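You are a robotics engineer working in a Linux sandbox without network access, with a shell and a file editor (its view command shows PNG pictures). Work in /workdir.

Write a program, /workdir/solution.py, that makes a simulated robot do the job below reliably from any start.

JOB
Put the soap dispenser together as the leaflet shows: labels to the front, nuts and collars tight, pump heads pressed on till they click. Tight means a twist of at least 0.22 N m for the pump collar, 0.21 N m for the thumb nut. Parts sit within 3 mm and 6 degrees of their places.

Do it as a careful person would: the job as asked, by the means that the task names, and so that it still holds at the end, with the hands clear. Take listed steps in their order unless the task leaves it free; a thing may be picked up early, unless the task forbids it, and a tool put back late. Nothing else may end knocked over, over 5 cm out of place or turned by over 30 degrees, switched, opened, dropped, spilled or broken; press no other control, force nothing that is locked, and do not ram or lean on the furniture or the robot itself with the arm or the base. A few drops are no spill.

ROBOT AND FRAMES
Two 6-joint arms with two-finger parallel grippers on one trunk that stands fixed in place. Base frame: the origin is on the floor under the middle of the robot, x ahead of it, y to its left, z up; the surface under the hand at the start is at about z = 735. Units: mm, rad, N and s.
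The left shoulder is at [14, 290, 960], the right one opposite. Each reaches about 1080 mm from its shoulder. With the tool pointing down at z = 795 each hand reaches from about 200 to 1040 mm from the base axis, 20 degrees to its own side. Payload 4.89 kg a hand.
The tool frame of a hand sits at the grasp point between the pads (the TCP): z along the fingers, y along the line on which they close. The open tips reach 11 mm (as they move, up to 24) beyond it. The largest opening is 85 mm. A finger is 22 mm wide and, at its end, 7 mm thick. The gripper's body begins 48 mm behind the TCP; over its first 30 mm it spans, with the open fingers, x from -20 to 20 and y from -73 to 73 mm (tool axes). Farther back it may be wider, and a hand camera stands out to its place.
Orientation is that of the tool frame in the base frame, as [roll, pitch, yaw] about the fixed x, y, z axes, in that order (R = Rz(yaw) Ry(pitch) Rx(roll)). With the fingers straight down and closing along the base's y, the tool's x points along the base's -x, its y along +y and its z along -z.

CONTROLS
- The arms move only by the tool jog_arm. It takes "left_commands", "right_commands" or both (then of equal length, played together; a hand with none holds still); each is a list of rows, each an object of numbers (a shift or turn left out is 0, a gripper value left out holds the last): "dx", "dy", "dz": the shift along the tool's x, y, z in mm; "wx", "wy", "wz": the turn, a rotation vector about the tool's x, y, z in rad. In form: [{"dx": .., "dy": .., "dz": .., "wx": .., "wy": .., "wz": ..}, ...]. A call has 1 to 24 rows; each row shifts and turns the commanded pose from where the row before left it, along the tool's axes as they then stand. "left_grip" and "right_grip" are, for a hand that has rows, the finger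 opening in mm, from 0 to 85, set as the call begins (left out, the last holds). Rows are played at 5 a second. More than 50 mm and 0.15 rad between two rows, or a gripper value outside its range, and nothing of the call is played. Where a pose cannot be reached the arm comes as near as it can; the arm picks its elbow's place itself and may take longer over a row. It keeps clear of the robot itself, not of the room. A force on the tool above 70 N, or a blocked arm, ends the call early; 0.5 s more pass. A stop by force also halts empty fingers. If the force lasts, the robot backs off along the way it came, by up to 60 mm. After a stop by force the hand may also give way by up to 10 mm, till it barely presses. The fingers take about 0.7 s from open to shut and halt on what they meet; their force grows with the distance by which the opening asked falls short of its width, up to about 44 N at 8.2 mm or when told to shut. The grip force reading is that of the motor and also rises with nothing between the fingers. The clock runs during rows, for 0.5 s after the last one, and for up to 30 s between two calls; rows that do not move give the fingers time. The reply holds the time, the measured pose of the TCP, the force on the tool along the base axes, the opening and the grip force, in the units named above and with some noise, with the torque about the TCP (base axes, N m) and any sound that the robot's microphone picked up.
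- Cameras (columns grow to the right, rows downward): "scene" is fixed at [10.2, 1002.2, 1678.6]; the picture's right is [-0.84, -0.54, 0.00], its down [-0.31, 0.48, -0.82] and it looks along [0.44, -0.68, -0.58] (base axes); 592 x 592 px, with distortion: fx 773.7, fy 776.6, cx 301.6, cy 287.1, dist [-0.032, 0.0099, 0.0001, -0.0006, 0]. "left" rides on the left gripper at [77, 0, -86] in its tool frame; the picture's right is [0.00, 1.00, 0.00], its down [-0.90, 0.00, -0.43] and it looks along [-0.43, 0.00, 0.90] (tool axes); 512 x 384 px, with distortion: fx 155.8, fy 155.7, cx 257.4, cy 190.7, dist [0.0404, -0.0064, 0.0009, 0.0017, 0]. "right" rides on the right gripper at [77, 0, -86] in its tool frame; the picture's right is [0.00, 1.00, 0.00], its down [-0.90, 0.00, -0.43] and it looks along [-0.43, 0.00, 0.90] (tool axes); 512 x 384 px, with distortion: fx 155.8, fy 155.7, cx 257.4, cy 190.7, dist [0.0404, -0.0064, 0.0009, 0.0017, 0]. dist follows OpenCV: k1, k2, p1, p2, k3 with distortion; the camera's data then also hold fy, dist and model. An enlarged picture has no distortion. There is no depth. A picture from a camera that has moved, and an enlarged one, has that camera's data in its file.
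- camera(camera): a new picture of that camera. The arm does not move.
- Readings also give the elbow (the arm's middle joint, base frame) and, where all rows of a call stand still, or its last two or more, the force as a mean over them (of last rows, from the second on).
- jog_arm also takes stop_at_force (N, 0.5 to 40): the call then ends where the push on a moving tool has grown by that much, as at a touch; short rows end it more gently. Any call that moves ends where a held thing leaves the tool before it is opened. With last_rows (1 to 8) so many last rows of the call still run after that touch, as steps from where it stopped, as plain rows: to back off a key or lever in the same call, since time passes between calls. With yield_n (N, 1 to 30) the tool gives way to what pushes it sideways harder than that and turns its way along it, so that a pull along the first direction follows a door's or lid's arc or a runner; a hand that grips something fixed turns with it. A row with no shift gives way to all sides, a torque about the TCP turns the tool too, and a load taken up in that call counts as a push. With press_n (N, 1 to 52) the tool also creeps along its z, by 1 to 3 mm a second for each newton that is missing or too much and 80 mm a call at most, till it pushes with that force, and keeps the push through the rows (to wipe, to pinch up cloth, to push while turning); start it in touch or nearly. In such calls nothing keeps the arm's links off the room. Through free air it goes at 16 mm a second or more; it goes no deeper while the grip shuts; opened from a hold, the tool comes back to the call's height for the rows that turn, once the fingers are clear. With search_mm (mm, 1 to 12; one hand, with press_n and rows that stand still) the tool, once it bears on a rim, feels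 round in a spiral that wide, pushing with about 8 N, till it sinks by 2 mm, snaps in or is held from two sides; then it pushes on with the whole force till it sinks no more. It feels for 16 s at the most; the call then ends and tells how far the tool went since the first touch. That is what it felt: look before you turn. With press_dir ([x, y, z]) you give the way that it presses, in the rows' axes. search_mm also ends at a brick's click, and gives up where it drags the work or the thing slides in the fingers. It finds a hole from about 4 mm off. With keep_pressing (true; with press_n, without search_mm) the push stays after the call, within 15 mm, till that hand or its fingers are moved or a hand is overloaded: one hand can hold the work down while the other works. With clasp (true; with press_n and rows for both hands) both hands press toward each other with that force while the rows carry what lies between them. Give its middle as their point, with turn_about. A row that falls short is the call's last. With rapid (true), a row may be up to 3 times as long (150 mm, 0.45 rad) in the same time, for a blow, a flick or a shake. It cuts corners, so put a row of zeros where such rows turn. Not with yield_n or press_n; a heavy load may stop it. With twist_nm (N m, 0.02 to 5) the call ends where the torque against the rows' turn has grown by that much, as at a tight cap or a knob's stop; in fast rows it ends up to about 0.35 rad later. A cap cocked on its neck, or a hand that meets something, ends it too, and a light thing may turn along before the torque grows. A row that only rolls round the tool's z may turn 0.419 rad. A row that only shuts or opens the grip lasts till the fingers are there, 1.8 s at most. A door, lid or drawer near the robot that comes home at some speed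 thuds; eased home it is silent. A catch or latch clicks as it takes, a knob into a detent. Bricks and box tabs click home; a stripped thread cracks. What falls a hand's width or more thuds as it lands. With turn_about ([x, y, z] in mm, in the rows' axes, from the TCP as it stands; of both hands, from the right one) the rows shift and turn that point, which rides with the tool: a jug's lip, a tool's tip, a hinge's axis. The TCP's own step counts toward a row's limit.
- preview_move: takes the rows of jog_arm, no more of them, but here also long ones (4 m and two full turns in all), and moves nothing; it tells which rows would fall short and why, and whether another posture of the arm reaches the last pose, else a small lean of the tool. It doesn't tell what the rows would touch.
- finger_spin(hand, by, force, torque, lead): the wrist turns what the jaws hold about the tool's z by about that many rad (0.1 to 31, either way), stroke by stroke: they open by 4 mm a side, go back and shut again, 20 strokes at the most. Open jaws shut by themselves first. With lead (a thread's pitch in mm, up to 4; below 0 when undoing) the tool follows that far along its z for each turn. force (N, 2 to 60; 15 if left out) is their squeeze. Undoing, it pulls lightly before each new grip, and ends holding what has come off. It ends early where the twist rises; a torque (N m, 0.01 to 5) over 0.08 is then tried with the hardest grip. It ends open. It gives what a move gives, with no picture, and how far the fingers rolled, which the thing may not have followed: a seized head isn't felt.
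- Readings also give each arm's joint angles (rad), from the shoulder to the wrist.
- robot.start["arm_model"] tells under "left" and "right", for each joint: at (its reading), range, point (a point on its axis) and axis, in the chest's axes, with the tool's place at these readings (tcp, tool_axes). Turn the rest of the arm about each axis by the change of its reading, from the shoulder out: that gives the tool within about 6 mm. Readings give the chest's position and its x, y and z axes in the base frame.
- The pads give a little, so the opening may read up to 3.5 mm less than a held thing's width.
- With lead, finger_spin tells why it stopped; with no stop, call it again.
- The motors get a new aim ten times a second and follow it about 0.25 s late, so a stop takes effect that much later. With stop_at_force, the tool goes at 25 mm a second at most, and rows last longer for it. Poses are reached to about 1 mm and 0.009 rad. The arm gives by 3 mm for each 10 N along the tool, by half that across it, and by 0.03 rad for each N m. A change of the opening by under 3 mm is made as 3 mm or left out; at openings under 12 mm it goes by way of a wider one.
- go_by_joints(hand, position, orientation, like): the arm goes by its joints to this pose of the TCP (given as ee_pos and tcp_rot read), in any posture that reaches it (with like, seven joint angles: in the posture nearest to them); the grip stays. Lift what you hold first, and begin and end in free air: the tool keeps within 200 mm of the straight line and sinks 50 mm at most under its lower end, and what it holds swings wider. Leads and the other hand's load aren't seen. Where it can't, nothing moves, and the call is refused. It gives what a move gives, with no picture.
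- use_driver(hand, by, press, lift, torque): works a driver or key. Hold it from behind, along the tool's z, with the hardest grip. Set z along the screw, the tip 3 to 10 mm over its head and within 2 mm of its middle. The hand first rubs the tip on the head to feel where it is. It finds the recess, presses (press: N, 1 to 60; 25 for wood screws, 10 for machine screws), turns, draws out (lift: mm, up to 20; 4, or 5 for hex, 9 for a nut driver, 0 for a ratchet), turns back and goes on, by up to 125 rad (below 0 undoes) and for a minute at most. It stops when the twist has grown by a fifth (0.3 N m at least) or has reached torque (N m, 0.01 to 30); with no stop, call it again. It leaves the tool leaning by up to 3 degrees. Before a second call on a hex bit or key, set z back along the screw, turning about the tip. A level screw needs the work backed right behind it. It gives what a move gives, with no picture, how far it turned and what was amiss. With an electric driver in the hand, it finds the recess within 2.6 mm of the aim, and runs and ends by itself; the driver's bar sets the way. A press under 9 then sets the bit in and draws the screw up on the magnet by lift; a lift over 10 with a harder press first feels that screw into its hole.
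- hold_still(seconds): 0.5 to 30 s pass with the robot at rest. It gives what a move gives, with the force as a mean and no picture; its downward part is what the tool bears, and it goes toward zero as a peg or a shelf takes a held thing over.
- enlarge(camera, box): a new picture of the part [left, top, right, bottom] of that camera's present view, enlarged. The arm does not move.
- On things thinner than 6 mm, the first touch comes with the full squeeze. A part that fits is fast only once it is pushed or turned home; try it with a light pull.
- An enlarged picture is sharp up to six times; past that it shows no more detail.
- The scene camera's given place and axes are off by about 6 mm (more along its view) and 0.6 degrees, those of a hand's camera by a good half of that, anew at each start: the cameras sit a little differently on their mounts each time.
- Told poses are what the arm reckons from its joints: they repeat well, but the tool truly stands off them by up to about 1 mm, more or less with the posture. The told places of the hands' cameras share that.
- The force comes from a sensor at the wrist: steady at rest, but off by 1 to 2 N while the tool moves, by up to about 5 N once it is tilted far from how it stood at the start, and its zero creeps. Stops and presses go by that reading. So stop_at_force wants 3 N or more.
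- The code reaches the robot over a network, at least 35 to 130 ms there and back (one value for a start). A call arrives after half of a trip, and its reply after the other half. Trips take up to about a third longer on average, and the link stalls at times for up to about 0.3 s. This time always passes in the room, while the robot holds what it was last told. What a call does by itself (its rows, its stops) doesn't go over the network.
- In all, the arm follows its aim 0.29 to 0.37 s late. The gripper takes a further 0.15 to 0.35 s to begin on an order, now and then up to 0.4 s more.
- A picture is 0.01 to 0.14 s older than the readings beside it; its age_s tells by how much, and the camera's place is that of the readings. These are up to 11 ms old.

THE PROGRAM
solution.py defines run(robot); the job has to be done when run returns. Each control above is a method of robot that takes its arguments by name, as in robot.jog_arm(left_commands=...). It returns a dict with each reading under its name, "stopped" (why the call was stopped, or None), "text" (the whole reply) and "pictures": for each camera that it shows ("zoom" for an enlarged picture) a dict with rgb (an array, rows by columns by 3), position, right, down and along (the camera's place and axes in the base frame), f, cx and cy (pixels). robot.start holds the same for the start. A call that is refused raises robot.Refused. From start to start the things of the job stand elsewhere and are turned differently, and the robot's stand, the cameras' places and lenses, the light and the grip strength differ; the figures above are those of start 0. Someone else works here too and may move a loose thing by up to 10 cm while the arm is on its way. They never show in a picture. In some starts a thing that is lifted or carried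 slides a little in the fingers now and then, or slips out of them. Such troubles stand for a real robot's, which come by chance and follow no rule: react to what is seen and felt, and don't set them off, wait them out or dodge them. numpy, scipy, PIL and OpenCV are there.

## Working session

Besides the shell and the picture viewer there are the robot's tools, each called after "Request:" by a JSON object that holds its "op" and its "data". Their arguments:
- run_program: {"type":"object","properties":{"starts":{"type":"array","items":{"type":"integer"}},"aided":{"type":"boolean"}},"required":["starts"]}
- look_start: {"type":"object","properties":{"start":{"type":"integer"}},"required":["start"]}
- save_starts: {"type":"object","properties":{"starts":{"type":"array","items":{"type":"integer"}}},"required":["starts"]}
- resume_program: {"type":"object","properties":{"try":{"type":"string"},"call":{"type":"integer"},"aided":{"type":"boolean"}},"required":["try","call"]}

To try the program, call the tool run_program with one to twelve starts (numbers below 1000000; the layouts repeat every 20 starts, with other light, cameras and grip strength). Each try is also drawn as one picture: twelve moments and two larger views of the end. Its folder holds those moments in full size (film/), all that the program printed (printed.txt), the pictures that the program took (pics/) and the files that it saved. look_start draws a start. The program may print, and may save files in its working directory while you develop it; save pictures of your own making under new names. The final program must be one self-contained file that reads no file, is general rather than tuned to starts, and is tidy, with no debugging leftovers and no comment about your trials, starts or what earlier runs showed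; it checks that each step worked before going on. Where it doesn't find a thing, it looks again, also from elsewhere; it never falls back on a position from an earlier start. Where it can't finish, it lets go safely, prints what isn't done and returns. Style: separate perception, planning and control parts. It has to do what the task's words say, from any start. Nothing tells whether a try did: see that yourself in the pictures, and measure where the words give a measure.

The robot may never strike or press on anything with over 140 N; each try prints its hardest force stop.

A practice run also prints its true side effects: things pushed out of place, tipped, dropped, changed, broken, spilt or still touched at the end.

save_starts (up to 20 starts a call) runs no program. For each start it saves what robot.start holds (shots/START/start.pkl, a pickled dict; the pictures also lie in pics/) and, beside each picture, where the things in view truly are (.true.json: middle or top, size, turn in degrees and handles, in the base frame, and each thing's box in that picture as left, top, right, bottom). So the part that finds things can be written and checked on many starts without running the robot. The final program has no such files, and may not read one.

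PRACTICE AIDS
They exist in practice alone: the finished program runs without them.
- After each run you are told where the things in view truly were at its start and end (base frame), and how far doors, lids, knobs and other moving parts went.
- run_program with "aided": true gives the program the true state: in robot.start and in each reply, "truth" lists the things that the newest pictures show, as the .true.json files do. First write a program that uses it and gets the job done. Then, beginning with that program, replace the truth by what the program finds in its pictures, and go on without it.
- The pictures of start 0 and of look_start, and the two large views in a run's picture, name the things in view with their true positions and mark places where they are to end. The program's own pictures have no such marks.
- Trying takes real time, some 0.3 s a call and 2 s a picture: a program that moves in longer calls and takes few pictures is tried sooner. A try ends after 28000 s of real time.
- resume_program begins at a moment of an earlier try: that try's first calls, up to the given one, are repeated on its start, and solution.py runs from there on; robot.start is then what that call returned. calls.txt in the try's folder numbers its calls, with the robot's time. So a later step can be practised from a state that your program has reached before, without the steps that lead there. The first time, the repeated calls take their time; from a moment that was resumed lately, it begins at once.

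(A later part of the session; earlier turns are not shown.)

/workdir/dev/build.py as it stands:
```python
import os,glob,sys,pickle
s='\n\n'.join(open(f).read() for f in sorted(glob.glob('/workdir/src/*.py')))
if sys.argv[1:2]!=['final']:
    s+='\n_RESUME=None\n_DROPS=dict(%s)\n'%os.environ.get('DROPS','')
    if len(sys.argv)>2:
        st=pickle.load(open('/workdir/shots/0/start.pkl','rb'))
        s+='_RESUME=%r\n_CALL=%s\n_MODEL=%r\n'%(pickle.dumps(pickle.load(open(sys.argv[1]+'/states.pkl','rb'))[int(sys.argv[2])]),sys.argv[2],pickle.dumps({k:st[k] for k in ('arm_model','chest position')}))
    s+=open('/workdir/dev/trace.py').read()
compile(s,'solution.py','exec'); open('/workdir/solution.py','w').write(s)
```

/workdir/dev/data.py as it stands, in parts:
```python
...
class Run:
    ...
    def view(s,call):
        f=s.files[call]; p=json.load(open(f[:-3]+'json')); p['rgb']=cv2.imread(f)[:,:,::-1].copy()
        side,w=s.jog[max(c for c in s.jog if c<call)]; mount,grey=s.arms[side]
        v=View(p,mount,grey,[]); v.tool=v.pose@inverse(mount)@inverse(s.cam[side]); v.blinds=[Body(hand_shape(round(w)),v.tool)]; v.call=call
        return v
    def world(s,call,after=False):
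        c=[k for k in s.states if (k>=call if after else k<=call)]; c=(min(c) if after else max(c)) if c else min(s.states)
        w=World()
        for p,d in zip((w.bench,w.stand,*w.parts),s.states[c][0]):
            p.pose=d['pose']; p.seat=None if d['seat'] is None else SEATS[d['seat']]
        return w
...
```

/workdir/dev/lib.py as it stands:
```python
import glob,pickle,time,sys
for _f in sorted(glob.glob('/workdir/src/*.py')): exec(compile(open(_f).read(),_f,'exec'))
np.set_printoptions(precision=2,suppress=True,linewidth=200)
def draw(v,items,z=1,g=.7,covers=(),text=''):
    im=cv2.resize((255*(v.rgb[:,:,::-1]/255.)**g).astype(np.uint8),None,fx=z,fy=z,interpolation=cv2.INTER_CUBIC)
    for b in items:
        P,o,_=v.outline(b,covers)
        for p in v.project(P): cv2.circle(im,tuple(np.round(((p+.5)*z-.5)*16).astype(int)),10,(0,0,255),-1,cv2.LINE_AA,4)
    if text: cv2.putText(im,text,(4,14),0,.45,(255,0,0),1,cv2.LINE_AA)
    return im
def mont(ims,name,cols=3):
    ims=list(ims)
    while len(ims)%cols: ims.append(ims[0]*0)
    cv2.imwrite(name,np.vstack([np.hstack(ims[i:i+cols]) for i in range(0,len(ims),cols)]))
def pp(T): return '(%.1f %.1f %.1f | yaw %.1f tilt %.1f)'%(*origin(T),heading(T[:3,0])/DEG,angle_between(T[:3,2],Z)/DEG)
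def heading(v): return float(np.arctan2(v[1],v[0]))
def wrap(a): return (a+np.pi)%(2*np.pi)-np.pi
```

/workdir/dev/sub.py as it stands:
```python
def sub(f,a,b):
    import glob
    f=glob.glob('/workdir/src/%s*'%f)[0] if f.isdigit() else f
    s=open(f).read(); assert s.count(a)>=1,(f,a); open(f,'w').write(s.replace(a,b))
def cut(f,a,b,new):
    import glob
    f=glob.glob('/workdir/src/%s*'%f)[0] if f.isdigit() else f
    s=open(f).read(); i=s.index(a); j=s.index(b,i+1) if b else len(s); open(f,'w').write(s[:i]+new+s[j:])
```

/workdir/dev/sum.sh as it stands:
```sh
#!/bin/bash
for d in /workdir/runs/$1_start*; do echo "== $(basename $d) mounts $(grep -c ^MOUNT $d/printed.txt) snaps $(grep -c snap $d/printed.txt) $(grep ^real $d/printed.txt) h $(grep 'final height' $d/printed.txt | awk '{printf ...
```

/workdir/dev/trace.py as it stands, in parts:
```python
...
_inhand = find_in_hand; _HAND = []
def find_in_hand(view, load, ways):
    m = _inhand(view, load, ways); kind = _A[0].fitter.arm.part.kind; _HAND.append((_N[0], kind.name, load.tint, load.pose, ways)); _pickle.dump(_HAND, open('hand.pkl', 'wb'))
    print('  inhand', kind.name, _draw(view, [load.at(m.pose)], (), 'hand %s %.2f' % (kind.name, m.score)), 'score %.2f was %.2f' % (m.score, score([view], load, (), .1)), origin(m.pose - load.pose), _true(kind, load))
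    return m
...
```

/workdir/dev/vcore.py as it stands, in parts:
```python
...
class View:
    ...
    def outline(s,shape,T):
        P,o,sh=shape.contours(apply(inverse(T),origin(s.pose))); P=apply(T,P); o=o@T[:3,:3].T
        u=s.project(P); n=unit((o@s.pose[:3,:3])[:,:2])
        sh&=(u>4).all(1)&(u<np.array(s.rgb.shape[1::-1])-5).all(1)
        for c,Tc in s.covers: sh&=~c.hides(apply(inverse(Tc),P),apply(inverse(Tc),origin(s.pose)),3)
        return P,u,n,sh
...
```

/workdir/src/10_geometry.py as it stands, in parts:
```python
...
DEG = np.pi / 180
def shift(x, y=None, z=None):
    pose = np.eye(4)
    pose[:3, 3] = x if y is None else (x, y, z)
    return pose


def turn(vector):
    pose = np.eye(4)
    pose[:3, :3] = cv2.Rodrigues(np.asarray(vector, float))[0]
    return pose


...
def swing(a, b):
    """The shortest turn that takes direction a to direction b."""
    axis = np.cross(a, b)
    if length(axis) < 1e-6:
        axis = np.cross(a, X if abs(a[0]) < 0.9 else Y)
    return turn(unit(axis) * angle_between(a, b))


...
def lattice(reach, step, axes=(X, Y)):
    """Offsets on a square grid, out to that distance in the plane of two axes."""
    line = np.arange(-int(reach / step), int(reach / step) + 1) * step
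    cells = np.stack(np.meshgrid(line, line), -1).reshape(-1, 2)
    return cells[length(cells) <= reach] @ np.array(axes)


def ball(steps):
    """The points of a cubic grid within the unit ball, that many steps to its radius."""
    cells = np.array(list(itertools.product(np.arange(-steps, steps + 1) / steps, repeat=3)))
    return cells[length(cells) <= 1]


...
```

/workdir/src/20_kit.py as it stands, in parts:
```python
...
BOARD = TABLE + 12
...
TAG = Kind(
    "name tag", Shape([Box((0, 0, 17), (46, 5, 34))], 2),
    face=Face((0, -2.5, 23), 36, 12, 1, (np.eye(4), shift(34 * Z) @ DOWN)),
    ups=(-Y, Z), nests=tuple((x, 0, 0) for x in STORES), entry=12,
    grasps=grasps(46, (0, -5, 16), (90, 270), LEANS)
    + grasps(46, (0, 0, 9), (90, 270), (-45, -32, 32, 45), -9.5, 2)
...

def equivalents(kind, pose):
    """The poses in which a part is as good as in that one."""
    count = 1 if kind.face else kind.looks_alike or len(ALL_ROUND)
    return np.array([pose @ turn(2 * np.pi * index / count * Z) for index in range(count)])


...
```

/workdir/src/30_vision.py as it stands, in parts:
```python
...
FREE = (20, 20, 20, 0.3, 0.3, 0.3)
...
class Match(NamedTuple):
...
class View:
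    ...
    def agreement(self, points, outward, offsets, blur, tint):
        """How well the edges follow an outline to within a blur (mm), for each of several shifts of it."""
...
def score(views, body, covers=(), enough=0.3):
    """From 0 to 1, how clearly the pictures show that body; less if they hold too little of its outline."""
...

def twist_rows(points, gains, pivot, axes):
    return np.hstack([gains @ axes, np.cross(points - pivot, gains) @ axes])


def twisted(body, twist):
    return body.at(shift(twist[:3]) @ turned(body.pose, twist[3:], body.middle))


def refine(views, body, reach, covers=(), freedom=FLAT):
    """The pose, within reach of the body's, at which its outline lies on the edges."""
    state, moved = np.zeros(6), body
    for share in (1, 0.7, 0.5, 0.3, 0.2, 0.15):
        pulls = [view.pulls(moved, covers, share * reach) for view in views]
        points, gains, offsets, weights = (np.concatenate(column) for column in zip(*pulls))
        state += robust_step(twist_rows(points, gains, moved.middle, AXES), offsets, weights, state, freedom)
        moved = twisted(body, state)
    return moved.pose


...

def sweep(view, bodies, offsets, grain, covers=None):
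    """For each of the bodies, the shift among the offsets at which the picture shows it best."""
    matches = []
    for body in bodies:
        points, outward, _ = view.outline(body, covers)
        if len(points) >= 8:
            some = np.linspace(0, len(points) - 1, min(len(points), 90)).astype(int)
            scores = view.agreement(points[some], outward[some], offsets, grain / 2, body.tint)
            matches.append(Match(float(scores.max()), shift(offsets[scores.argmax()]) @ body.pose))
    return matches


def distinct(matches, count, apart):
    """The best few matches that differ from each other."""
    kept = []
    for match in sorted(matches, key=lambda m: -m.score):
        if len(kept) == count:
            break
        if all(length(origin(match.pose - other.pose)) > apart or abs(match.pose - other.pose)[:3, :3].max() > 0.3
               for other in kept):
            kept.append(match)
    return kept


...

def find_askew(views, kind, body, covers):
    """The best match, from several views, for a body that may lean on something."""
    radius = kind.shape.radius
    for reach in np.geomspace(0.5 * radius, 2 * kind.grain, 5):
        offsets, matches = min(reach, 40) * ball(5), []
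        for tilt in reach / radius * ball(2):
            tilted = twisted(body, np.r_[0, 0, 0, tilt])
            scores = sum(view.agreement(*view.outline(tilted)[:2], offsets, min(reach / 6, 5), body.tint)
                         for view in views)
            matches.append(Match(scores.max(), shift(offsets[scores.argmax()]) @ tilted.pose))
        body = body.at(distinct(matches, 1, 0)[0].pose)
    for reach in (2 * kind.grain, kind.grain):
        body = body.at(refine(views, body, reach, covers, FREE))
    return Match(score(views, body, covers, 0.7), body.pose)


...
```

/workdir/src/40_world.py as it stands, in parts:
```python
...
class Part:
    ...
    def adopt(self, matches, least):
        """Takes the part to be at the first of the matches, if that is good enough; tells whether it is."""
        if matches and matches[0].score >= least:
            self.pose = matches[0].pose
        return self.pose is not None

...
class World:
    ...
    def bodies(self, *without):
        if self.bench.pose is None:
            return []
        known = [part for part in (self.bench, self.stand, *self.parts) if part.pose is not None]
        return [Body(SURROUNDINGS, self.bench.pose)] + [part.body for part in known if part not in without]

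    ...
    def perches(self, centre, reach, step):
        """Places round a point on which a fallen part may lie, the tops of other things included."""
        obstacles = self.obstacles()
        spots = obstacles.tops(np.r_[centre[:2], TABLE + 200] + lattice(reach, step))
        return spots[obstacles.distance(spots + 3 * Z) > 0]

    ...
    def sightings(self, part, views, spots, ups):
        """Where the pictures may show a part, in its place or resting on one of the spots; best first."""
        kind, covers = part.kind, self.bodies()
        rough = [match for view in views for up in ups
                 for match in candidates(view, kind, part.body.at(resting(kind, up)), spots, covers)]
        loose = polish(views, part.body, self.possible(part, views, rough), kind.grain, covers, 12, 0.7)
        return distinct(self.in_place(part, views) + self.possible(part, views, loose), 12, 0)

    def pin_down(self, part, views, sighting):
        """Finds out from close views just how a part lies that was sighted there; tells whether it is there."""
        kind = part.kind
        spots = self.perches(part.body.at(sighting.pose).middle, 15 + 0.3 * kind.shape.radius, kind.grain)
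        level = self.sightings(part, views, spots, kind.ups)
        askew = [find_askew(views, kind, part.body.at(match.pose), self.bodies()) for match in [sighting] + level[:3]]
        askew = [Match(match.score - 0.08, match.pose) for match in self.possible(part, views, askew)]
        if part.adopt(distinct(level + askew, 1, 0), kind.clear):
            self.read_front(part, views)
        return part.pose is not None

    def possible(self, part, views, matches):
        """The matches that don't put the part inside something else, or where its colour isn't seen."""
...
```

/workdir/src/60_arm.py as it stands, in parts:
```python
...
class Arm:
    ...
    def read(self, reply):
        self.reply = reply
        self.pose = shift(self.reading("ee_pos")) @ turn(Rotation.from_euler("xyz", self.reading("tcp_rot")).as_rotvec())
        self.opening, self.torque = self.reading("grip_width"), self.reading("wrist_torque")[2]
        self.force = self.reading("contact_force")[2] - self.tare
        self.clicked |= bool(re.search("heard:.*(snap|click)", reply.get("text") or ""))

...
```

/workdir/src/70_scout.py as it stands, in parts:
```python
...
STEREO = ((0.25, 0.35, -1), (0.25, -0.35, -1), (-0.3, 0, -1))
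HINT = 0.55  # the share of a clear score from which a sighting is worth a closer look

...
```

View /workdir/viz/a.png

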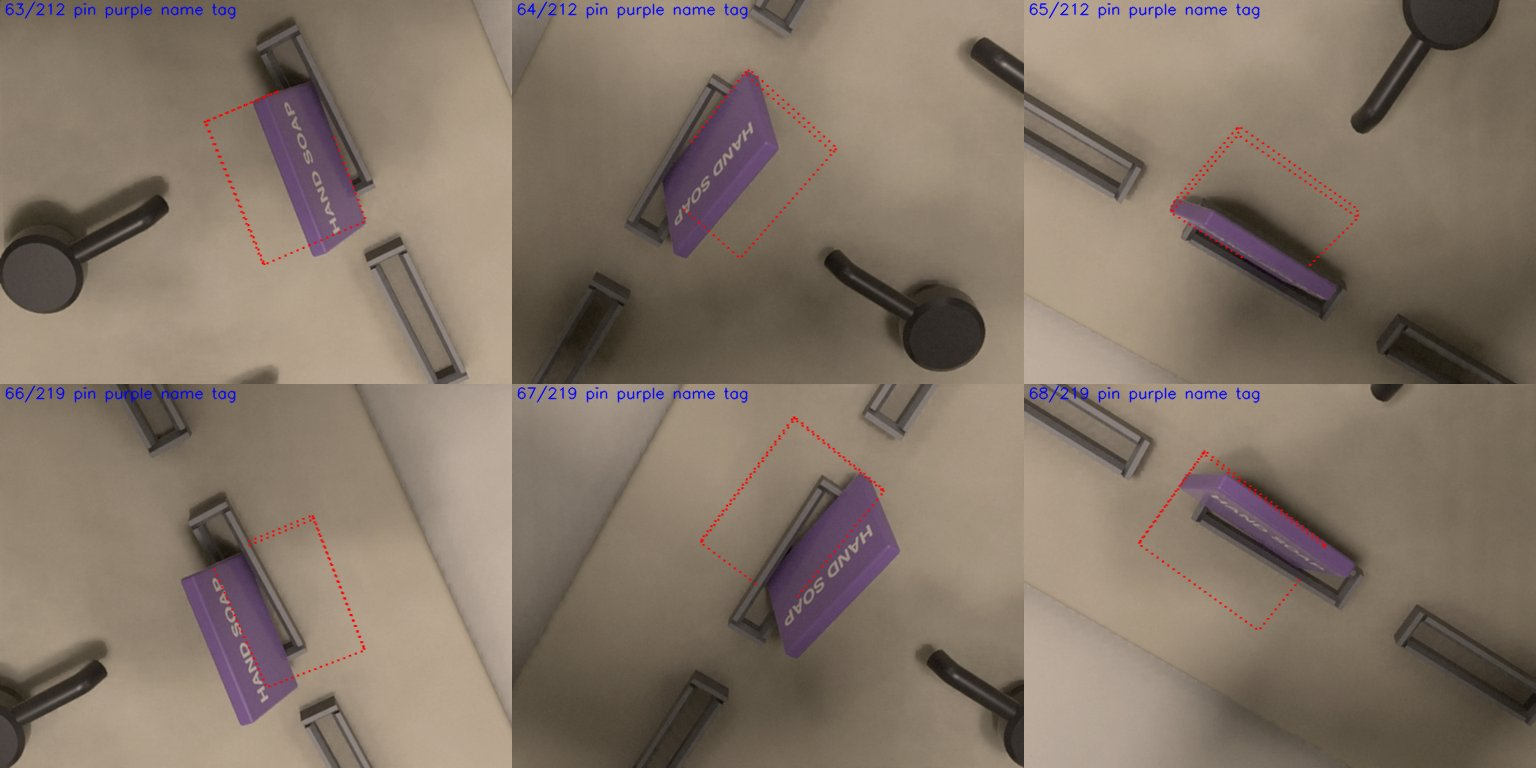

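```bash
cd /workdir && cat > /tmp/e2.py <<'EOF'
exec(open('/workdir/dev/sub.py').read())
cut('30',"def find_askew","def find_in_hand",'''def tumble(views, body, turns, reach):
    """For each turn about the body's own axes, the shift in space at which the views show it best."""
    offsets, matches = reach * ball(5), []
    for vector in turns:
        tried = twisted(body, np.r_[0, 0, 0, body.pose[:3, :3] @ vector])
        outlines = [(view, *thinned(*view.outline(tried)[:2], 40)) for view in views]
        scores = sum(view.agreement(*outline, offsets, reach / 7, body.tint) for view, *outline in outlines)
        matches.append(Match(scores.max(), shift(offsets[scores.argmax()]) @ tried.pose))
    return matches


def find_askew(views, kind, body, covers):
    """Matches, from several views, for a body near its place that may lean on something in any attitude."""
    radius, matches = kind.shape.radius, []
    turns = np.pi * ball(7) if kind.looks_alike else lattice(np.pi, 0.15)
    rough = tumble(views, body, np.vstack([turns, 0.4 * ball(3)]), min(radius, 35))
    for _, pose in distinct(rough, 8, radius / 3):
        for reach in np.geomspace(min(0.4 * radius, 20), 2 * kind.grain, 3):
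            pose = distinct(tumble(views, body.at(pose), reach / radius * ball(2), reach), 1, 0)[0].pose
        for reach in (2 * kind.grain, kind.grain):
            pose = refine(views, body.at(pose), reach, covers, FREE)
        matches.append(Match(score(views, body.at(pose), covers, 0.7), pose))
    return matches


''')
cut('30',"def sweep(","def distinct",'''def thinned(points, outward, count):
    some = np.linspace(0, len(points) - 1, min(len(points), count)).astype(int)
    return points[some], outward[some]


def sweep(view, bodies, offsets, grain, covers=None):
    """For each of the bodies, the shift among the offsets at which the picture shows it best."""
    matches = []
    for body in bodies:
        points, outward, _ = view.outline(body, covers)
        if len(points) >= 8:
            scores = view.agreement(*thinned(points, outward, 90), offsets, grain / 2, body.tint)
            matches.append(Match(float(scores.max()), shift(offsets[scores.argmax()]) @ body.pose))
    return matches


''')
cut('40',"        askew = [find_askew","        askew = [Match(",'''        askew = find_askew(views, kind, part.body.at(sighting.pose), self.bodies())
''')
sub('30',"def twist_rows(points, gains, pivot, axes):","def twist_rows(points, gains, pivot, axes=AXES):")
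sub('30',"moved.middle, AXES)","moved.middle)")
EOF
python3 /tmp/e2.py; cat > dev/t8.py <<'EOF'
exec(open('/workdir/dev/data.py').read())
r=Run('024_start130')
def near(r,call,n): return [r.view(c) for c in sorted(k for k in r.files if k<=call)[-n:]]
for call,tint in ((82,'green'),(164,'purple')):
    w=r.world(call); part=next(p for p in w.parts if p.kind is TAG and p.tint==tint); part.pose=None; part.lost_at=np.zeros(3)
    views=near(r,call,3); c=np.array([540,-200,BOARD+30.])
    ms=w.sightings(part,views,w.perches(c,180,TAG.grain),TAG.ups)
    print([(round(m.score,2),pp(m.pose)) for m in ms[:4]])
for call,at in ((212,(548.6,-306,749.5)),(219,(484,-313,749.5))):
    views=near(r,call,3); t=time.time()
    for pose in (ms[0].pose,shift(at)@turn((80.9 if call==212 else -96.7)*DEG*Z)@swing(-Y,Z)):
        a=find_askew(views,TAG,part.body.at(pose),w.bodies()); print(part.body.at(pose).middle,time.time()-t,[(round(m.score,2),pp(m.pose)) for m in distinct(a,3,0)],len(w.possible(part,views,a)))
EOF
python3 dev/t8.py
```

```text
[(0.63, '(574.9 -129.0 747.0 | yaw -86.6 tilt 0.0)'), (0.63, '(574.9 -129.0 747.0 | yaw 93.4 tilt 0.0)'), (0.35, '(577.1 -128.4 747.0 | yaw -78.3 tilt 0.0)'), (0.32, '(572.3 -129.7 747.0 | yaw -96.2 tilt 0.0)')]
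[(0.34, '(518.5 -305.9 747.0 | yaw -100.0 tilt 0.0)'), (0.34, '(518.5 -305.9 747.0 | yaw 80.0 tilt 0.0)'), (0.21, '(508.0 -298.8 755.0 | yaw 80.0 tilt 0.0)'), (0.15, '(523.3 -310.7 747.0 | yaw -101.2 tilt 0.0)')]
[ 518.47 -305.89  764.  ] 10.906862258911133 [(0.87, '(518.9 -307.1 782.8 | yaw -97.5 tilt 154.0)'), (0.87, '(507.0 -298.2 752.3 | yaw -97.5 tilt 26.0)'), (0.87, '(518.9 -307.1 782.8 | yaw -97.5 tilt 154.0)')] 7
[ 531.81 -303.31  749.5 ] 20.94870901107788 [(0.87, '(507.0 -298.2 752.3 | yaw 82.5 tilt 26.0)'), (0.87, '(518.9 -307.1 782.8 | yaw 82.5 tilt 154.0)'), (0.87, '(518.9 -307.1 782.8 | yaw -97.5 tilt 154.0)')] 8
[ 518.47 -305.89  764.  ] 11.682905912399292 [(0.87, '(507.7 -297.8 752.3 | yaw -97.7 tilt 25.0)'), (0.87, '(518.8 -306.9 783.1 | yaw -97.7 tilt 155.0)'), (0.87, '(518.8 -306.9 783.1 | yaw 82.3 tilt 155.0)')] 7
[ 500.88 -314.98  749.5 ] 22.041887521743774 [(0.87, '(507.7 -297.8 752.3 | yaw -97.7 tilt 25.0)'), (0.87, '(507.7 -297.8 752.3 | yaw 82.3 tilt 25.0)'), (0.87, '(518.8 -306.9 783.1 | yaw -97.7 tilt 155.0)')] 6
```

```bash
cd /workdir && cat > /tmp/e3.py <<'EOF'
exec(open('/workdir/dev/sub.py').read())
sub('40',"            self.pose = matches[0].pose\n        return self.pose is not None","            self.pose = face_out(self.kind, matches[0].pose)\n        return self.pose is not None")
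sub('20',"def equivalents(",'''def face_out(kind, pose):
    """A tag is printed on both faces: the one that looks up, or toward the robot, counts as its front."""
    return pose @ turn(np.pi * Z) if kind is TAG and pose[:3, 1] @ (-0.3, 0, 1) > 0 else pose


def equivalents(''')
sub('70',"HINT = 0.55 ","HINT = 0.4 ")
EOF
grep -c face_out src/20_kit.py; grep -q face_out src/20_kit.py || python3 /tmp/e3.py; python3 dev/build.py
```

```text
0
```

Request:
{"op": "run_program", "data": {"starts": [121,125,130,135,118,119,112,113], "aided": true}}

```text
start 121: the program ran to its end; ended at 1130 s after 367 calls; force stops 0; side effects: none; picture: runs/025_start121/film.png
truly, at the start (base frame, mm): dispenser stand middle [750.0, 28.0, 816.0], turned 92.0 degrees; green dispenser bottle middle [623.0, 511.0, 762.0], turned -63.0 degrees; dip pump middle [840.0, -207.0, 828.0], turned -90.0 degrees; green name tag middle [660.0, -357.0, 764.0], turned -90.0 degrees; orange dispenser bottle middle [861.0, 339.0, 813.0], turned -128.0 degrees; dip pump middle [840.0, -282.0, 828.0], turned -90.0 degrees; orange name tag middle [660.0, -207.0, 764.0], turned -90.0 degrees; purple dispenser bottle middle [515.0, 310.0, 762.0], turned -176.0 degrees; dip pump middle [840.0, -357.0, 828.0], turned -90.0 degrees; purple name tag middle [660.0, -282.0, 764.0], turned -90.0 degrees; lock bar middle [660.0, 18.0, 759.0], turned -90.0 degrees; pump collar middle [745.0, 316.0, 757.0], turned -90.0 degrees; pump head middle [740.0, -207.0, 758.0], turned -90.0 degrees; pump collar middle [745.0, 401.0, 757.0], turned -90.0 degrees; pump head middle [740.0, -282.0, 758.0], turned -90.0 degrees; pump collar middle [745.0, 231.0, 757.0], turned -90.0 degrees
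truly, at the end (base frame, mm): dispenser stand middle [750.0, 28.0, 816.0], turned 92.0 degrees; green dispenser bottle middle [623.0, 511.0, 762.0], turned -63.0 degrees; dip pump middle [840.0, -207.0, 828.0], turned -90.0 degrees; green name tag middle [785.0, -48.0, 776.0], turned 92.0 degrees; orange dispenser bottle middle [861.0, 339.0, 813.0], turned -128.0 degrees; dip pump middle [840.0, -282.0, 828.0], turned -90.0 degrees; orange name tag middle [650.0, -161.0, 754.0], turned -122.0 degrees; purple dispenser bottle middle [515.0, 310.0, 762.0], turned -176.0 degrees; dip pump middle [840.0, -357.0, 828.0], turned -90.0 degrees; purple name tag middle [781.0, 107.0, 776.0], turned 91.0 degrees; lock bar middle [660.0, 18.0, 759.0], turned -90.0 degrees; pump collar middle [745.0, 316.0, 757.0], turned -90.0 degrees; pump head middle [740.0, -207.0, 758.0], turned -90.0 degrees; pump collar middle [745.0, 401.0, 757.0], turned -90.0 degrees; pump head middle [740.0, -282.0, 758.0], turned -90.0 degrees; pump collar middle [745.0, 231.0, 757.0], turned -90.0 degrees
.......................................................................................................................................................................................................................................................................................................................................................................................................................................................................................................................................................................................................................................................................................................................................................................................................................................................................................................................................................................................................................................................................................................................................................................................................................................................................................................................................................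............................................................................................................................................................................................................................................................................................................................................................................................................................................................................................................................................................................................................................................................................................................................................................................................................................................................................................................................................................................................................................................................................................................................................................................................................................................

start 125: the program ran to its end; ended at 1223 s after 676 calls; force stops 0; side effects: none; picture: runs/025_start125/film.png
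truly, at the start (base frame, mm): dispenser stand middle [691.0, -14.0, 816.0], turned -90.0 degrees; green dispenser bottle middle [699.0, 280.0, 813.0], turned -15.0 degrees; dip pump middle [732.0, -239.0, 828.0], turned -90.0 degrees; green name tag middle [553.0, -390.0, 764.0], turned -90.0 degrees; orange dispenser bottle middle [738.0, 356.0, 813.0], turned 2.0 degrees; dip pump middle [733.0, -314.0, 828.0], turned -90.0 degrees; orange name tag middle [552.0, -240.0, 764.0], turned -90.0 degrees; purple dispenser bottle middle [725.0, 199.0, 813.0], turned -90.0 degrees; dip pump middle [733.0, -389.0, 828.0], turned -90.0 degrees; purple name tag middle [553.0, -315.0, 764.0], turned -90.0 degrees; lock bar middle [551.0, -15.0, 759.0], turned -90.0 degrees; pump collar middle [634.0, 284.0, 757.0], turned -90.0 degrees; pump head middle [632.0, -239.0, 758.0], turned -90.0 degrees; pump collar middle [648.0, 381.0, 757.0], turned -5.0 degrees; pump head middle [632.0, -314.0, 758.0], turned -90.0 degrees; pump collar middle [654.0, 188.0, 757.0], turned 134.0 degrees
truly, at the end (base frame, mm): dispenser stand middle [691.0, -14.0, 816.0], turned -90.0 degrees; green dispenser bottle middle [696.0, 64.0, 825.0], turned -90.0 degrees; dip pump middle [696.0, 63.0, 851.0], turned -39.0 degrees; green name tag middle [657.0, 63.0, 776.0], turned -90.0 degrees; orange dispenser bottle middle [697.0, -14.0, 825.0], turned -90.0 degrees; dip pump middle [697.0, -14.0, 851.0], turned -60.0 degrees; orange name tag middle [658.0, -14.0, 776.0], turned -88.0 degrees; purple dispenser bottle middle [697.0, -92.0, 825.0], turned -90.0 degrees; dip pump middle [697.0, -92.0, 851.0], turned -58.0 degrees; purple name tag middle [659.0, -92.0, 776.0], turned -90.0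 degrees; lock bar middle [697.0, -15.0, 867.0], turned -90.0 degrees; pump collar middle [697.0, -14.0, 888.0], turned -124.0 degrees; pump head middle [680.0, 63.0, 928.0], turned -90.0 degrees; pump collar middle [697.0, -92.0, 888.0], turned -72.0 degrees; pump head middle [681.0, -14.0, 927.0], turned -90.0 degrees; pump collar middle [696.0, 64.0, 888.0], turned 97.0 degrees
................................................................................................................................................................................................................................................................................................................................................................................................................................................................................................................................................................................................................................................................................................................................................................................................................................................................................................................................................................................................................................................................................................................................................................................................................................................................................................................................................................................................................................................................................................................................................................................................................................................................................................................................................................................................................................................................................................................................................................................................................................................................................................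...................................................................................................................................................................................................................................................................................................................................................................................................................................................................................................

start 130: the program ran to its end; ended at 1239 s after 674 calls; force stops 0; side effects: none; picture: runs/025_start130/film.png
truly, at the start (base frame, mm): dispenser stand middle [660.0, -18.0, 816.0], turned -93.0 degrees; green dispenser bottle middle [675.0, 217.0, 813.0], turned -4.0 degrees; dip pump middle [690.0, -245.0, 828.0], turned -93.0 degrees; green name tag middle [503.0, -386.0, 764.0], turned -93.0 degrees; orange dispenser bottle middle [690.0, 357.0, 813.0], turned -125.0 degrees; dip pump middle [686.0, -320.0, 828.0], turned -93.0 degrees; orange name tag middle [510.0, -237.0, 764.0], turned -93.0 degrees; purple dispenser bottle middle [527.0, 401.0, 813.0], turned -130.0 degrees; dip pump middle [683.0, -395.0, 828.0], turned -93.0 degrees; purple name tag middle [507.0, -311.0, 764.0], turned -93.0 degrees; lock bar middle [520.0, -12.0, 759.0], turned -93.0 degrees; pump collar middle [619.0, 282.0, 757.0], turned -93.0 degrees; pump head middle [589.0, -240.0, 758.0], turned -93.0 degrees; pump collar middle [617.0, 385.0, 757.0], turned -61.0 degrees; pump head middle [586.0, -315.0, 758.0], turned -93.0 degrees; pump collar middle [615.0, 197.0, 757.0], turned -93.0 degrees
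truly, at the end (base frame, mm): dispenser stand middle [660.0, -18.0, 816.0], turned -93.0 degrees; green dispenser bottle middle [669.0, 61.0, 825.0], turned -93.0 degrees; dip pump middle [669.0, 60.0, 851.0], turned -61.0 degrees; green name tag middle [630.0, 62.0, 776.0], turned -92.0 degrees; orange dispenser bottle middle [665.0, -18.0, 825.0], turned -93.0 degrees; dip pump middle [665.0, -18.0, 851.0], turned -66.0 degrees; orange name tag middle [627.0, -16.0, 776.0], turned -91.0 degrees; purple dispenser bottle middle [662.0, -95.0, 825.0], turned -93.0 degrees; dip pump middle [661.0, -95.0, 851.0], turned -65.0 degrees; purple name tag middle [624.0, -93.0, 776.0], turned -92.0 degrees; lock bar middle [665.0, -17.0, 867.0], turned -92.0 degrees; pump collar middle [662.0, -95.0, 888.0], turned -162.0 degrees; pump head middle [653.0, 61.0, 927.0], turned -92.0 degrees; pump collar middle [669.0, 61.0, 888.0], turned -131.0 degrees; pump head middle [650.0, -17.0, 927.0], turned -93.0 degrees; pump collar middle [665.0, -18.0, 888.0], turned 170.0 degrees
..............................................................................................................................................................................................................................................................................................................................................................................................................................................................................................................................................................................................................................................................................................................................................................................................................................................................................................................................................................................................................................................................................................................................................................................................................................................................................................................................................................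.....................................................................................................................................................................................................................................................................................................................................................................................................................................................................................................................................................................................................................................................................................................................................................................................................................................................................................................................................................................................................................................................................................................................................................................................................................................

start 135: the program ran to its end; ended at 1318 s after 722 calls; force stops 0; side effects: none; picture: runs/025_start135/film.png
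truly, at the start (base frame, mm): dispenser stand middle [716.0, 65.0, 816.0], turned -93.0 degrees; green dispenser bottle middle [907.0, 452.0, 762.0], turned -13.0 degrees; dip pump middle [746.0, -161.0, 828.0], turned -93.0 degrees; green name tag middle [559.0, -303.0, 764.0], turned -93.0 degrees; orange dispenser bottle middle [546.0, 482.0, 813.0], turned -68.0 degrees; dip pump middle [742.0, -236.0, 828.0], turned -93.0 degrees; orange name tag middle [566.0, -153.0, 764.0], turned -93.0 degrees; purple dispenser bottle middle [749.0, 274.0, 813.0], turned 92.0 degrees; dip pump middle [739.0, -311.0, 828.0], turned -93.0 degrees; purple name tag middle [562.0, -228.0, 764.0], turned -93.0 degrees; lock bar middle [576.0, 71.0, 759.0], turned -93.0 degrees; pump collar middle [674.0, 365.0, 757.0], turned -93.0 degrees; pump head middle [645.0, -157.0, 758.0], turned -93.0 degrees; pump collar middle [678.0, 450.0, 757.0], turned -93.0 degrees; pump head middle [642.0, -232.0, 758.0], turned -93.0 degrees; pump collar middle [670.0, 280.0, 757.0], turned -93.0 degrees
truly, at the end (base frame, mm): dispenser stand middle [716.0, 65.0, 816.0], turned -93.0 degrees; green dispenser bottle middle [725.0, 142.0, 825.0], turned -93.0 degrees; dip pump middle [726.0, 142.0, 851.0], turned -68.0 degrees; green name tag middle [687.0, 144.0, 776.0], turned -93.0 degrees; orange dispenser bottle middle [721.0, 65.0, 825.0], turned -93.0 degrees; dip pump middle [722.0, 65.0, 851.0], turned -62.0 degrees; orange name tag middle [683.0, 66.0, 776.0], turned -92.0 degrees; purple dispenser bottle middle [718.0, -13.0, 825.0], turned -93.0 degrees; dip pump middle [718.0, -13.0, 851.0], turned -64.0 degrees; purple name tag middle [680.0, -12.0, 776.0], turned -93.0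 degrees; lock bar middle [722.0, 64.0, 867.0], turned -93.0 degrees; pump collar middle [721.0, 65.0, 888.0], turned -119.0 degrees; pump head middle [710.0, 143.0, 927.0], turned -93.0 degrees; pump collar middle [718.0, -13.0, 888.0], turned -161.0 degrees; pump head middle [706.0, 66.0, 928.0], turned -92.0 degrees; pump collar middle [725.0, 142.0, 888.0], turned -104.0 degrees
..............................................................................................................................................................................................................................................................................................................................................................................................................................................................................................................................................................................................................................................................................................................................................................................................................................................................................................................................................................................................................................................................................................................................................................................................................................................................................................................................................................................................................................................................................................................................................................................................................................................................................................................................................................................................................................................................................................................................................................................................................................................................................................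.....................................................................................................................................................................................................................................................................................................................................................................................................................................................................................................

start 118: the program ran to its end; ended at 1041 s after 586 calls; force stops 0; side effects: none; picture: runs/025_start118/film.png
truly, at the start (base frame, mm): dispenser stand middle [724.0, -81.0, 816.0], turned -92.0 degrees; green dispenser bottle middle [548.0, 445.0, 762.0], turned -102.0 degrees; dip pump middle [758.0, -307.0, 828.0], turned -92.0 degrees; green name tag middle [574.0, -452.0, 764.0], turned -92.0 degrees; orange dispenser bottle middle [799.0, 237.0, 813.0], turned -95.0 degrees; dip pump middle [756.0, -382.0, 828.0], turned -92.0 degrees; orange name tag middle [578.0, -302.0, 764.0], turned -92.0 degrees; purple dispenser bottle middle [746.0, 317.0, 813.0], turned -98.0 degrees; dip pump middle [754.0, -457.0, 828.0], turned -92.0 degrees; purple name tag middle [576.0, -377.0, 764.0], turned -92.0 degrees; lock bar middle [584.0, -77.0, 759.0], turned -92.0 degrees; pump collar middle [677.0, 219.0, 757.0], turned -92.0 degrees; pump head middle [674.0, -327.0, 758.0], turned 67.0 degrees; pump collar middle [670.0, 290.0, 757.0], turned 15.0 degrees; pump head middle [655.0, -379.0, 758.0], turned -92.0 degrees; pump collar middle [684.0, 123.0, 757.0], turned 130.0 degrees
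truly, at the end (base frame, mm): dispenser stand middle [720.0, -114.0, 872.0], turned -90.0 degrees; green dispenser bottle middle [725.0, -38.0, 847.0], turned -90.0 degrees; dip pump middle [725.0, -27.0, 870.0], turned -81.0 degrees; green name tag middle [687.0, -59.0, 802.0], turned -90.0 degrees; orange dispenser bottle middle [725.0, -109.0, 880.0], turned -90.0 degrees; dip pump middle [726.0, -98.0, 903.0], turned -74.0 degrees; orange name tag middle [686.0, -130.0, 835.0], turned -90.0 degrees; purple dispenser bottle middle [726.0, -180.0, 913.0], turned -90.0 degrees; dip pump middle [727.0, -169.0, 936.0], turned -58.0 degrees; purple name tag middle [688.0, -201.0, 868.0], turned -90.0 degrees; lock bar middle [726.0, -93.0, 918.0], turned -90.0 degrees; pump collar middle [725.0, -83.0, 937.0], turned -111.0 degrees; pump head middle [670.0, -325.0, 758.0], turned 66.0 degrees; pump collar middle [726.0, -153.0, 969.0], turned -32.0 degrees; pump head middle [655.0, -379.0, 758.0], turned -92.0 degrees; pump collar middle [725.0, -12.0, 904.0], turned 92.0 degrees
...................................................................................................................................................................................................................................................................................................................................................................................................................................................................................................................................................................................................................................................................................................................................................................................................................................................................................................................................................................................................................................................................................................................................................................................................................................................................................................................................................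................................................................................................................................................................................................................................................................................................................................................................................................................................................................................................................................................................................................................................................................................................................................................................................................................................................................................................................................................................................................................................................................................................................................................................................................................................................

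start 119: the program ran to its end; ended at 1125 s after 681 calls; force stops 0; side effects: none; picture: runs/025_start119/film.png
truly, at the start (base frame, mm): dispenser stand middle [764.0, 77.0, 816.0], turned -93.0 degrees; green dispenser bottle middle [844.0, 366.0, 813.0], turned 178.0 degrees; dip pump middle [792.0, -150.0, 828.0], turned -93.0 degrees; green name tag middle [605.0, -290.0, 764.0], turned -93.0 degrees; orange dispenser bottle middle [855.0, 456.0, 813.0], turned 176.0 degrees; dip pump middle [788.0, -225.0, 828.0], turned -93.0 degrees; orange name tag middle [613.0, -141.0, 764.0], turned -93.0 degrees; purple dispenser bottle middle [810.0, 288.0, 813.0], turned -93.0 degrees; dip pump middle [785.0, -300.0, 828.0], turned -93.0 degrees; purple name tag middle [609.0, -216.0, 764.0], turned -93.0 degrees; lock bar middle [624.0, 84.0, 759.0], turned -93.0 degrees; pump collar middle [707.0, 369.0, 757.0], turned 115.0 degrees; pump head middle [692.0, -145.0, 758.0], turned -93.0 degrees; pump collar middle [729.0, 462.0, 757.0], turned -93.0 degrees; pump head middle [688.0, -220.0, 758.0], turned -93.0 degrees; pump collar middle [704.0, 307.0, 757.0], turned 9.0 degrees
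truly, at the end (base frame, mm): dispenser stand middle [764.0, 76.0, 816.0], turned -93.0 degrees; green dispenser bottle middle [773.0, 154.0, 825.0], turned -93.0 degrees; dip pump middle [773.0, 153.0, 851.0], turned -78.0 degrees; green name tag middle [735.0, 156.0, 776.0], turned -93.0 degrees; orange dispenser bottle middle [769.0, 76.0, 825.0], turned -93.0 degrees; dip pump middle [770.0, 75.0, 851.0], turned -77.0 degrees; orange name tag middle [731.0, 78.0, 776.0], turned -93.0 degrees; purple dispenser bottle middle [765.0, -2.0, 825.0], turned -93.0 degrees; dip pump middle [765.0, -2.0, 851.0], turned -52.0 degrees; purple name tag middle [727.0, 0.0, 776.0], turned -93.0 degrees; lock bar middle [769.0, 77.0, 867.0], turned -93.0 degrees; pump collar middle [769.0, 76.0, 888.0], turned 91.0 degrees; pump head middle [757.0, 154.0, 927.0], turned -92.0 degrees; pump collar middle [765.0, -2.0, 888.0], turned -160.0 degrees; pump head middle [754.0, 76.0, 927.0], turned -92.0 degrees; pump collar middle [773.0, 154.0, 888.0], turned -106.0 degrees
......................................................................................................................................................................................................................................................................................................................................................................................................................................................................................................................................................................................................................................................................................................................................................................................................................................................................................................................................................................................................................................................................................................................................................................................................................................................................................................................................................................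.............................................................................................................................................................................................................................................................................................................................................................................................................................................................................................................................................................................................................................................................................................................................................................................................................................................................................................................................................................................................................................................................................................................................................................................................................................

start 112: the program ran to its end; ended at 1365 s after 761 calls; force stops 0; side effects: none; picture: runs/025_start112/film.png
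truly, at the start (base frame, mm): dispenser stand middle [660.0, 16.0, 816.0], turned -91.0 degrees; green dispenser bottle middle [701.0, 313.0, 813.0], turned -91.0 degrees; dip pump middle [695.0, -210.0, 828.0], turned -91.0 degrees; green name tag middle [512.0, -356.0, 764.0], turned -91.0 degrees; orange dispenser bottle middle [832.0, 358.0, 762.0], turned 153.0 degrees; dip pump middle [693.0, -285.0, 828.0], turned -91.0 degrees; orange name tag middle [515.0, -207.0, 764.0], turned -91.0 degrees; purple dispenser bottle middle [684.0, 228.0, 813.0], turned -15.0 degrees; dip pump middle [692.0, -360.0, 828.0], turned -91.0 degrees; purple name tag middle [513.0, -281.0, 764.0], turned -91.0 degrees; lock bar middle [520.0, 18.0, 759.0], turned -91.0 degrees; pump collar middle [611.0, 315.0, 757.0], turned -91.0 degrees; pump head middle [594.0, -208.0, 758.0], turned -91.0 degrees; pump collar middle [613.0, 400.0, 757.0], turned -91.0 degrees; pump head middle [593.0, -283.0, 758.0], turned -91.0 degrees; pump collar middle [609.0, 230.0, 757.0], turned -91.0 degrees
truly, at the end (base frame, mm): dispenser stand middle [660.0, 16.0, 816.0], turned -91.0 degrees; green dispenser bottle middle [667.0, 94.0, 825.0], turned -92.0 degrees; dip pump middle [666.0, 93.0, 851.0], turned -76.0 degrees; green name tag middle [629.0, 95.0, 776.0], turned -91.0 degrees; orange dispenser bottle middle [665.0, 15.0, 825.0], turned -92.0 degrees; dip pump middle [665.0, 15.0, 851.0], turned -54.0 degrees; orange name tag middle [626.0, 17.0, 776.0], turned -91.0 degrees; purple dispenser bottle middle [663.0, -62.0, 825.0], turned -92.0 degrees; dip pump middle [664.0, -62.0, 851.0], turned -59.0 degrees; purple name tag middle [625.0, -61.0, 776.0], turned -91.0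 degrees; lock bar middle [665.0, 15.0, 867.0], turned -92.0 degrees; pump collar middle [665.0, 15.0, 888.0], turned -128.0 degrees; pump head middle [650.0, 15.0, 927.0], turned -91.0 degrees; pump collar middle [663.0, -62.0, 888.0], turned -159.0 degrees; pump head middle [648.0, -61.0, 928.0], turned -91.0 degrees; pump collar middle [667.0, 94.0, 888.0], turned -126.0 degrees
...............................................................................................................................................................................................................................................................................................................................................................................................................................................................................................................................................................................................................................................................................................................................................................................................................................................................................................................................................................................................................................................................................................................................................................................................................................................................................................................................................................................................................................................................................................................................................................................................................................................................................................................................................................................................................................................................................................................................................................................................................................................................................................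....................................................................................................................................................................................................................................................................................................................................................................................................................................................................................................

start 113: the program ran to its end; ended at 1242 s after 718 calls; force stops 0; side effects: none; picture: runs/025_start113/film.png
truly, at the start (base frame, mm): dispenser stand middle [702.0, 16.0, 816.0], turned 87.0 degrees; green dispenser bottle middle [721.0, 298.0, 813.0], turned -62.0 degrees; dip pump middle [762.0, -215.0, 828.0], turned -88.0 degrees; green name tag middle [586.0, -371.0, 764.0], turned -88.0 degrees; orange dispenser bottle middle [737.0, 392.0, 813.0], turned -88.0 degrees; dip pump middle [764.0, -290.0, 828.0], turned -88.0 degrees; orange name tag middle [582.0, -221.0, 764.0], turned -88.0 degrees; purple dispenser bottle middle [743.0, 222.0, 813.0], turned -88.0 degrees; dip pump middle [766.0, -365.0, 828.0], turned -88.0 degrees; purple name tag middle [584.0, -296.0, 764.0], turned -88.0 degrees; lock bar middle [575.0, 4.0, 759.0], turned -88.0 degrees; pump collar middle [650.0, 305.0, 757.0], turned -88.0 degrees; pump head middle [661.0, -218.0, 758.0], turned -88.0 degrees; pump collar middle [647.0, 389.0, 757.0], turned -88.0 degrees; pump head middle [663.0, -293.0, 758.0], turned -88.0 degrees; pump collar middle [653.0, 220.0, 757.0], turned -88.0 degrees
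truly, at the end (base frame, mm): dispenser stand middle [702.0, 16.0, 816.0], turned 87.0 degrees; green dispenser bottle middle [694.0, -62.0, 825.0], turned 87.0 degrees; dip pump middle [695.0, -61.0, 851.0], turned -77.0 degrees; green name tag middle [732.0, -63.0, 776.0], turned 87.0 degrees; orange dispenser bottle middle [698.0, 16.0, 825.0], turned 87.0 degrees; dip pump middle [697.0, 16.0, 851.0], turned -64.0 degrees; orange name tag middle [736.0, 14.0, 776.0], turned 87.0 degrees; purple dispenser bottle middle [701.0, 94.0, 825.0], turned 87.0 degrees; dip pump middle [701.0, 95.0, 851.0], turned -49.0 degrees; purple name tag middle [740.0, 92.0, 776.0], turned 87.0 degrees; lock bar middle [698.0, 16.0, 867.0], turned -93.0 degrees; pump collar middle [698.0, 16.0, 888.0], turned -126.0 degrees; pump head middle [710.0, -62.0, 927.0], turned 89.0 degrees; pump collar middle [701.0, 94.0, 888.0], turned -157.0 degrees; pump head middle [713.0, 16.0, 927.0], turned 88.0 degrees; pump collar middle [694.0, -62.0, 888.0], turned -130.0 degrees
............................................................................................................................................................................................................................................................................................................................................................................................................................................................................................................................................................................................................................................................................................................................................................................................................................................................................................................................................................................................................................................................................................................................................................................................................................................................................................................................................................................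.......................................................................................................................................................................................................................................................................................................................................................................................................................................................................................................................................................................................................................................................................................................................................................................................................................................................................................................................................................................................................................................................................................................................................................................................................................
```

```bash
cd /workdir; bash dev/sum.sh 025 150 8
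```

```text
== 025_start112 mounts 19 snaps 3 real 2310 h 0.01 0.02 0.09 0.00 0.06  T 0.32 0.33 0.47 0.41 0.50 
579:Trying again: the pump collar isn't where it should be.
673:Trying again: the pump head doesn't sit right.
== 025_start113 mounts 18 snaps 3 real 2170 h 0.03 0.04 0.06 0.00 0.00  T 0.32 0.33 0.48 0.37 0.41 
== 025_start118 mounts 16 snaps 0 real 1843 h 0.07 0.07 0.06 0.00 0.02  T 0.31 0.33 0.54 0.39 0.36 
616:Trying again: there is no free way for the arm.
655:Giving up: a step keeps going wrong.
666:Not done: the left pump head.
667:Not done: the middle pump head.
668:Not done: the right pump head.
== 025_start119 mounts 18 snaps 3 real 2077 h 0.01 0.02 0.00 0.06 0.01  T 0.38 0.41 0.41 0.36 0.41 
== 025_start121 mounts 3 snaps 0 real 1262 h  T 
81:    #75 t182 l n24  p[678.6, -164.9, 943.5] F[0.2, -0.4, 0.5] Mz0.00 w36.5 g0 STOP the held thing left the tool; the commanded pose i ['heard: thud
82:Trying again: the orange name tag slipped out of the fingers.
117:Trying again: the orange name tag lies where the hand has no room.
334:Giving up: a step keeps going wrong.
339:Not done: the middle name tag.
340:Not done: the left bottle.
341:Not done: the middle bottle.
342:Not done: the right bottle.
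== 025_start125 mounts 18 snaps 3 real 2053 h 0.07 0.03 0.05 0.07 0.06  T 0.34 0.33 0.47 0.53 0.47 
122:Trying again: the green bottle slipped out of the fingers.
== 025_start130 mounts 18 snaps 3 real 2110 h 0.05 0.07 0.07 0.00 0.00  T 0.33 0.37 0.40 0.31 0.40 
407:Trying again: the pump collar isn't where it should be.
== 025_start135 mounts 18 snaps 3 real 2187 h 0.02 0.04 0.06 0.07 0.03  T 0.36 0.40 0.54 0.55 0.36 
```

```bash
cd /workdir && n=$(grep -n "^PICK" runs/025_start118/printed.txt | grep "pump head" | head -1 | cut -d: -f1); tail -n +$n runs/025_start118/printed.txt | grep -v "^\.\.\.\|Not done" | cut -c1-190 | uniq | head -48
```

```text
PICK #570 pump head right w26 tilt 45 real 1771
    #571 t1015 r n15 {'grip': 38.0} p[652.3, -263.3, 812.1] F[-12.0, -1.4, 7.9] Mz0.68 w38.0 g1  
  near pump head [118] score 0.73 (660.1 -320.1 747.0 yaw 66.3 tilt 0.0) moved [-0.35  0.79 -0.  ] 0.6 TRUE d[-0.11 -0.74 -0.5 ] yaw 67.0 tilt 0
    #573 t1016 r n2  p[656.1, -272.7, 799.3] F[-4.6, -2.2, 1.0] Mz0.25 w37.6 g0  
    #574 t1017 r n1  p[655.0, -272.2, 801.0] F[-1.0, -2.3, -2.8] Mz-0.02 w37.6 g0  
    #575 t1019 r n8 {'force': 8} p[657.7, -299.5, 774.5] F[4.7, -0.5, -0.1] Mz0.00 w38.0 g2  
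    #576 t1021 r n1 {'grip': 16.0} p[663.4, -298.3, 774.8] F[23.0, 2.0, -1.1] Mz0.16 w26.4 g39  
    #577 t1022 r n2  p[656.8, -299.5, 801.0] F[0.3, -2.2, -1.7] Mz-0.03 w26.4 g39  
MOUNT #577 ('pump head', (-78, 0, 169)) (732.1 -1.4 916.0 yaw -91.1 tilt 0.0) real 1801
Trying again: there is no free way for the arm.
SET_DOWN #577 (578.3 -60.3 754.9 yaw -19.8 tilt 69.0) real 1802
Trying again: there is no free way for the arm.
SET_DOWN #577 (578.3 -60.3 754.9 yaw -19.8 tilt 69.0) real 1802
Trying again: there is no free way for the arm.
SET_DOWN #577 (578.3 -60.3 754.9 yaw -19.8 tilt 69.0) real 1802
Trying again: there is no free way for the arm.
SET_DOWN #577 (578.3 -60.3 754.9 yaw -19.8 tilt 69.0) real 1802
Trying again: there is no free way for the arm.
SET_DOWN #577 (578.3 -60.3 754.9 yaw -19.8 tilt 69.0) real 1803
Trying again: there is no free way for the arm.
SET_DOWN #577 (578.3 -60.3 754.9 yaw -19.8 tilt 69.0) real 1803
Trying again: there is no free way for the arm.
SET_DOWN #577 (578.3 -60.3 754.9 yaw -19.8 tilt 69.0) real 1803
Trying again: there is no free way for the arm.
SET_DOWN #577 (578.3 -60.3 754.9 yaw -19.8 tilt 69.0) real 1803
Trying again: there is no free way for the arm.
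SET_DOWN #577 (578.3 -60.3 754.9 yaw -19.8 tilt 69.0) real 1804
Trying again: there is no free way for the arm.
SET_DOWN #577 (578.3 -60.3 754.9 yaw -19.8 tilt 69.0) real 1804
Trying again: there is no free way for the arm.
SET_DOWN #577 (578.3 -60.3 754.9 yaw -19.8 tilt 69.0) real 1804
Trying again: there is no free way for the arm.
SET_DOWN #577 (578.3 -60.3 754.9 yaw -19.8 tilt 69.0) real 1805
Trying again: there is no free way for the arm.
SET_DOWN #577 (578.3 -60.3 754.9 yaw -19.8 tilt 69.0) real 1805
Trying again: there is no free way for the arm.
SET_DOWN #577 (578.3 -60.3 754.9 yaw -19.8 tilt 69.0) real 1805
Trying again: there is no free way for the arm.
SET_DOWN #577 (578.3 -60.3 754.9 yaw -19.8 tilt 69.0) real 1805
Trying again: there is no free way for the arm.
SET_DOWN #577 (578.3 -60.3 754.9 yaw -19.8 tilt 69.0) real 1806
Trying again: there is no free way for the arm.
SET_DOWN #577 (578.3 -60.3 754.9 yaw -19.8 tilt 69.0) real 1806
Trying again: there is no free way for the arm.
SET_DOWN #577 (578.3 -60.3 754.9 yaw -19.8 tilt 69.0) real 1806
Trying again: there is no free way for the arm.
SET_DOWN #577 (578.3 -60.3 754.9 yaw -19.8 tilt 69.0) real 1806
Trying again: there is no free way for the arm.
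```

```bash
cd /workdir && tail -n +655 runs/025_start118/printed.txt | grep -v "^\.\.\.\|Not done" | cut -c1-190; ls runs/025_start118/film
```

```text
Giving up: a step keeps going wrong.
SET_DOWN #577 (578.3 -60.3 754.9 yaw -19.8 tilt 69.0) real 1807
    #578 t1029 r n14 {'force': 4} p[657.1, -299.7, 779.7] F[-0.1, -2.4, -0.2] Mz-0.04 w26.4 g38 STOP the force on the tool changed by as much as was as 
    #579 t1030 r n1  p[657.2, -299.5, 779.9] F[0.2, -2.1, -0.7] Mz-0.04 w26.4 g39  
    #580 t1032 r n1 {'grip': 38.0} p[657.2, -299.5, 779.9] F[0.3, -1.7, -1.3] Mz-0.03 w38.0 g0  
    #581 t1033 r n3  p[654.0, -268.1, 810.5] F[-2.0, -10.1, -12.4] Mz-0.39 w37.2 g0  
  near pump head [119] score 0.65 (655.6 -315.5 752.1 yaw 64.0 tilt 2.4) moved [-2.47  5.95 -0.  ] 1.4 TRUE d[ 0.19 -2.96 -5.21] yaw 66.0 tilt 0
  near pump head [120] score 0.64 (655.5 -315.6 752.1 yaw 64.1 tilt 2.4) moved [-0.08 -0.02 -0.  ] 0.1 TRUE d[ 0.26 -2.96 -5.21] yaw 66.0 tilt 0
    #584 t1039 r n24  p[326.8, -345.5, 1077.1] F[-0.2, -0.7, 0.5] Mz0.02 w38.0 g0  
    #585 t1040 l n1  p[329.1, 343.6, 1079.4] F[0.4, 0.9, 0.3] Mz0.01 w45.6 g0  
    #586 t1041 r n1  p[330.6, -345.3, 1079.6] F[-0.2, -1.0, 0.0] Mz0.00 w38.0 g0  
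real 1843
00_0s.png
01_39s.png
02_88s.png
03_149s.png
04_188s.png
05_270s.png
06_337s.png
07_464s.png
08_575s.png
09_716s.png
10_985s.png
11_1041s.png
```

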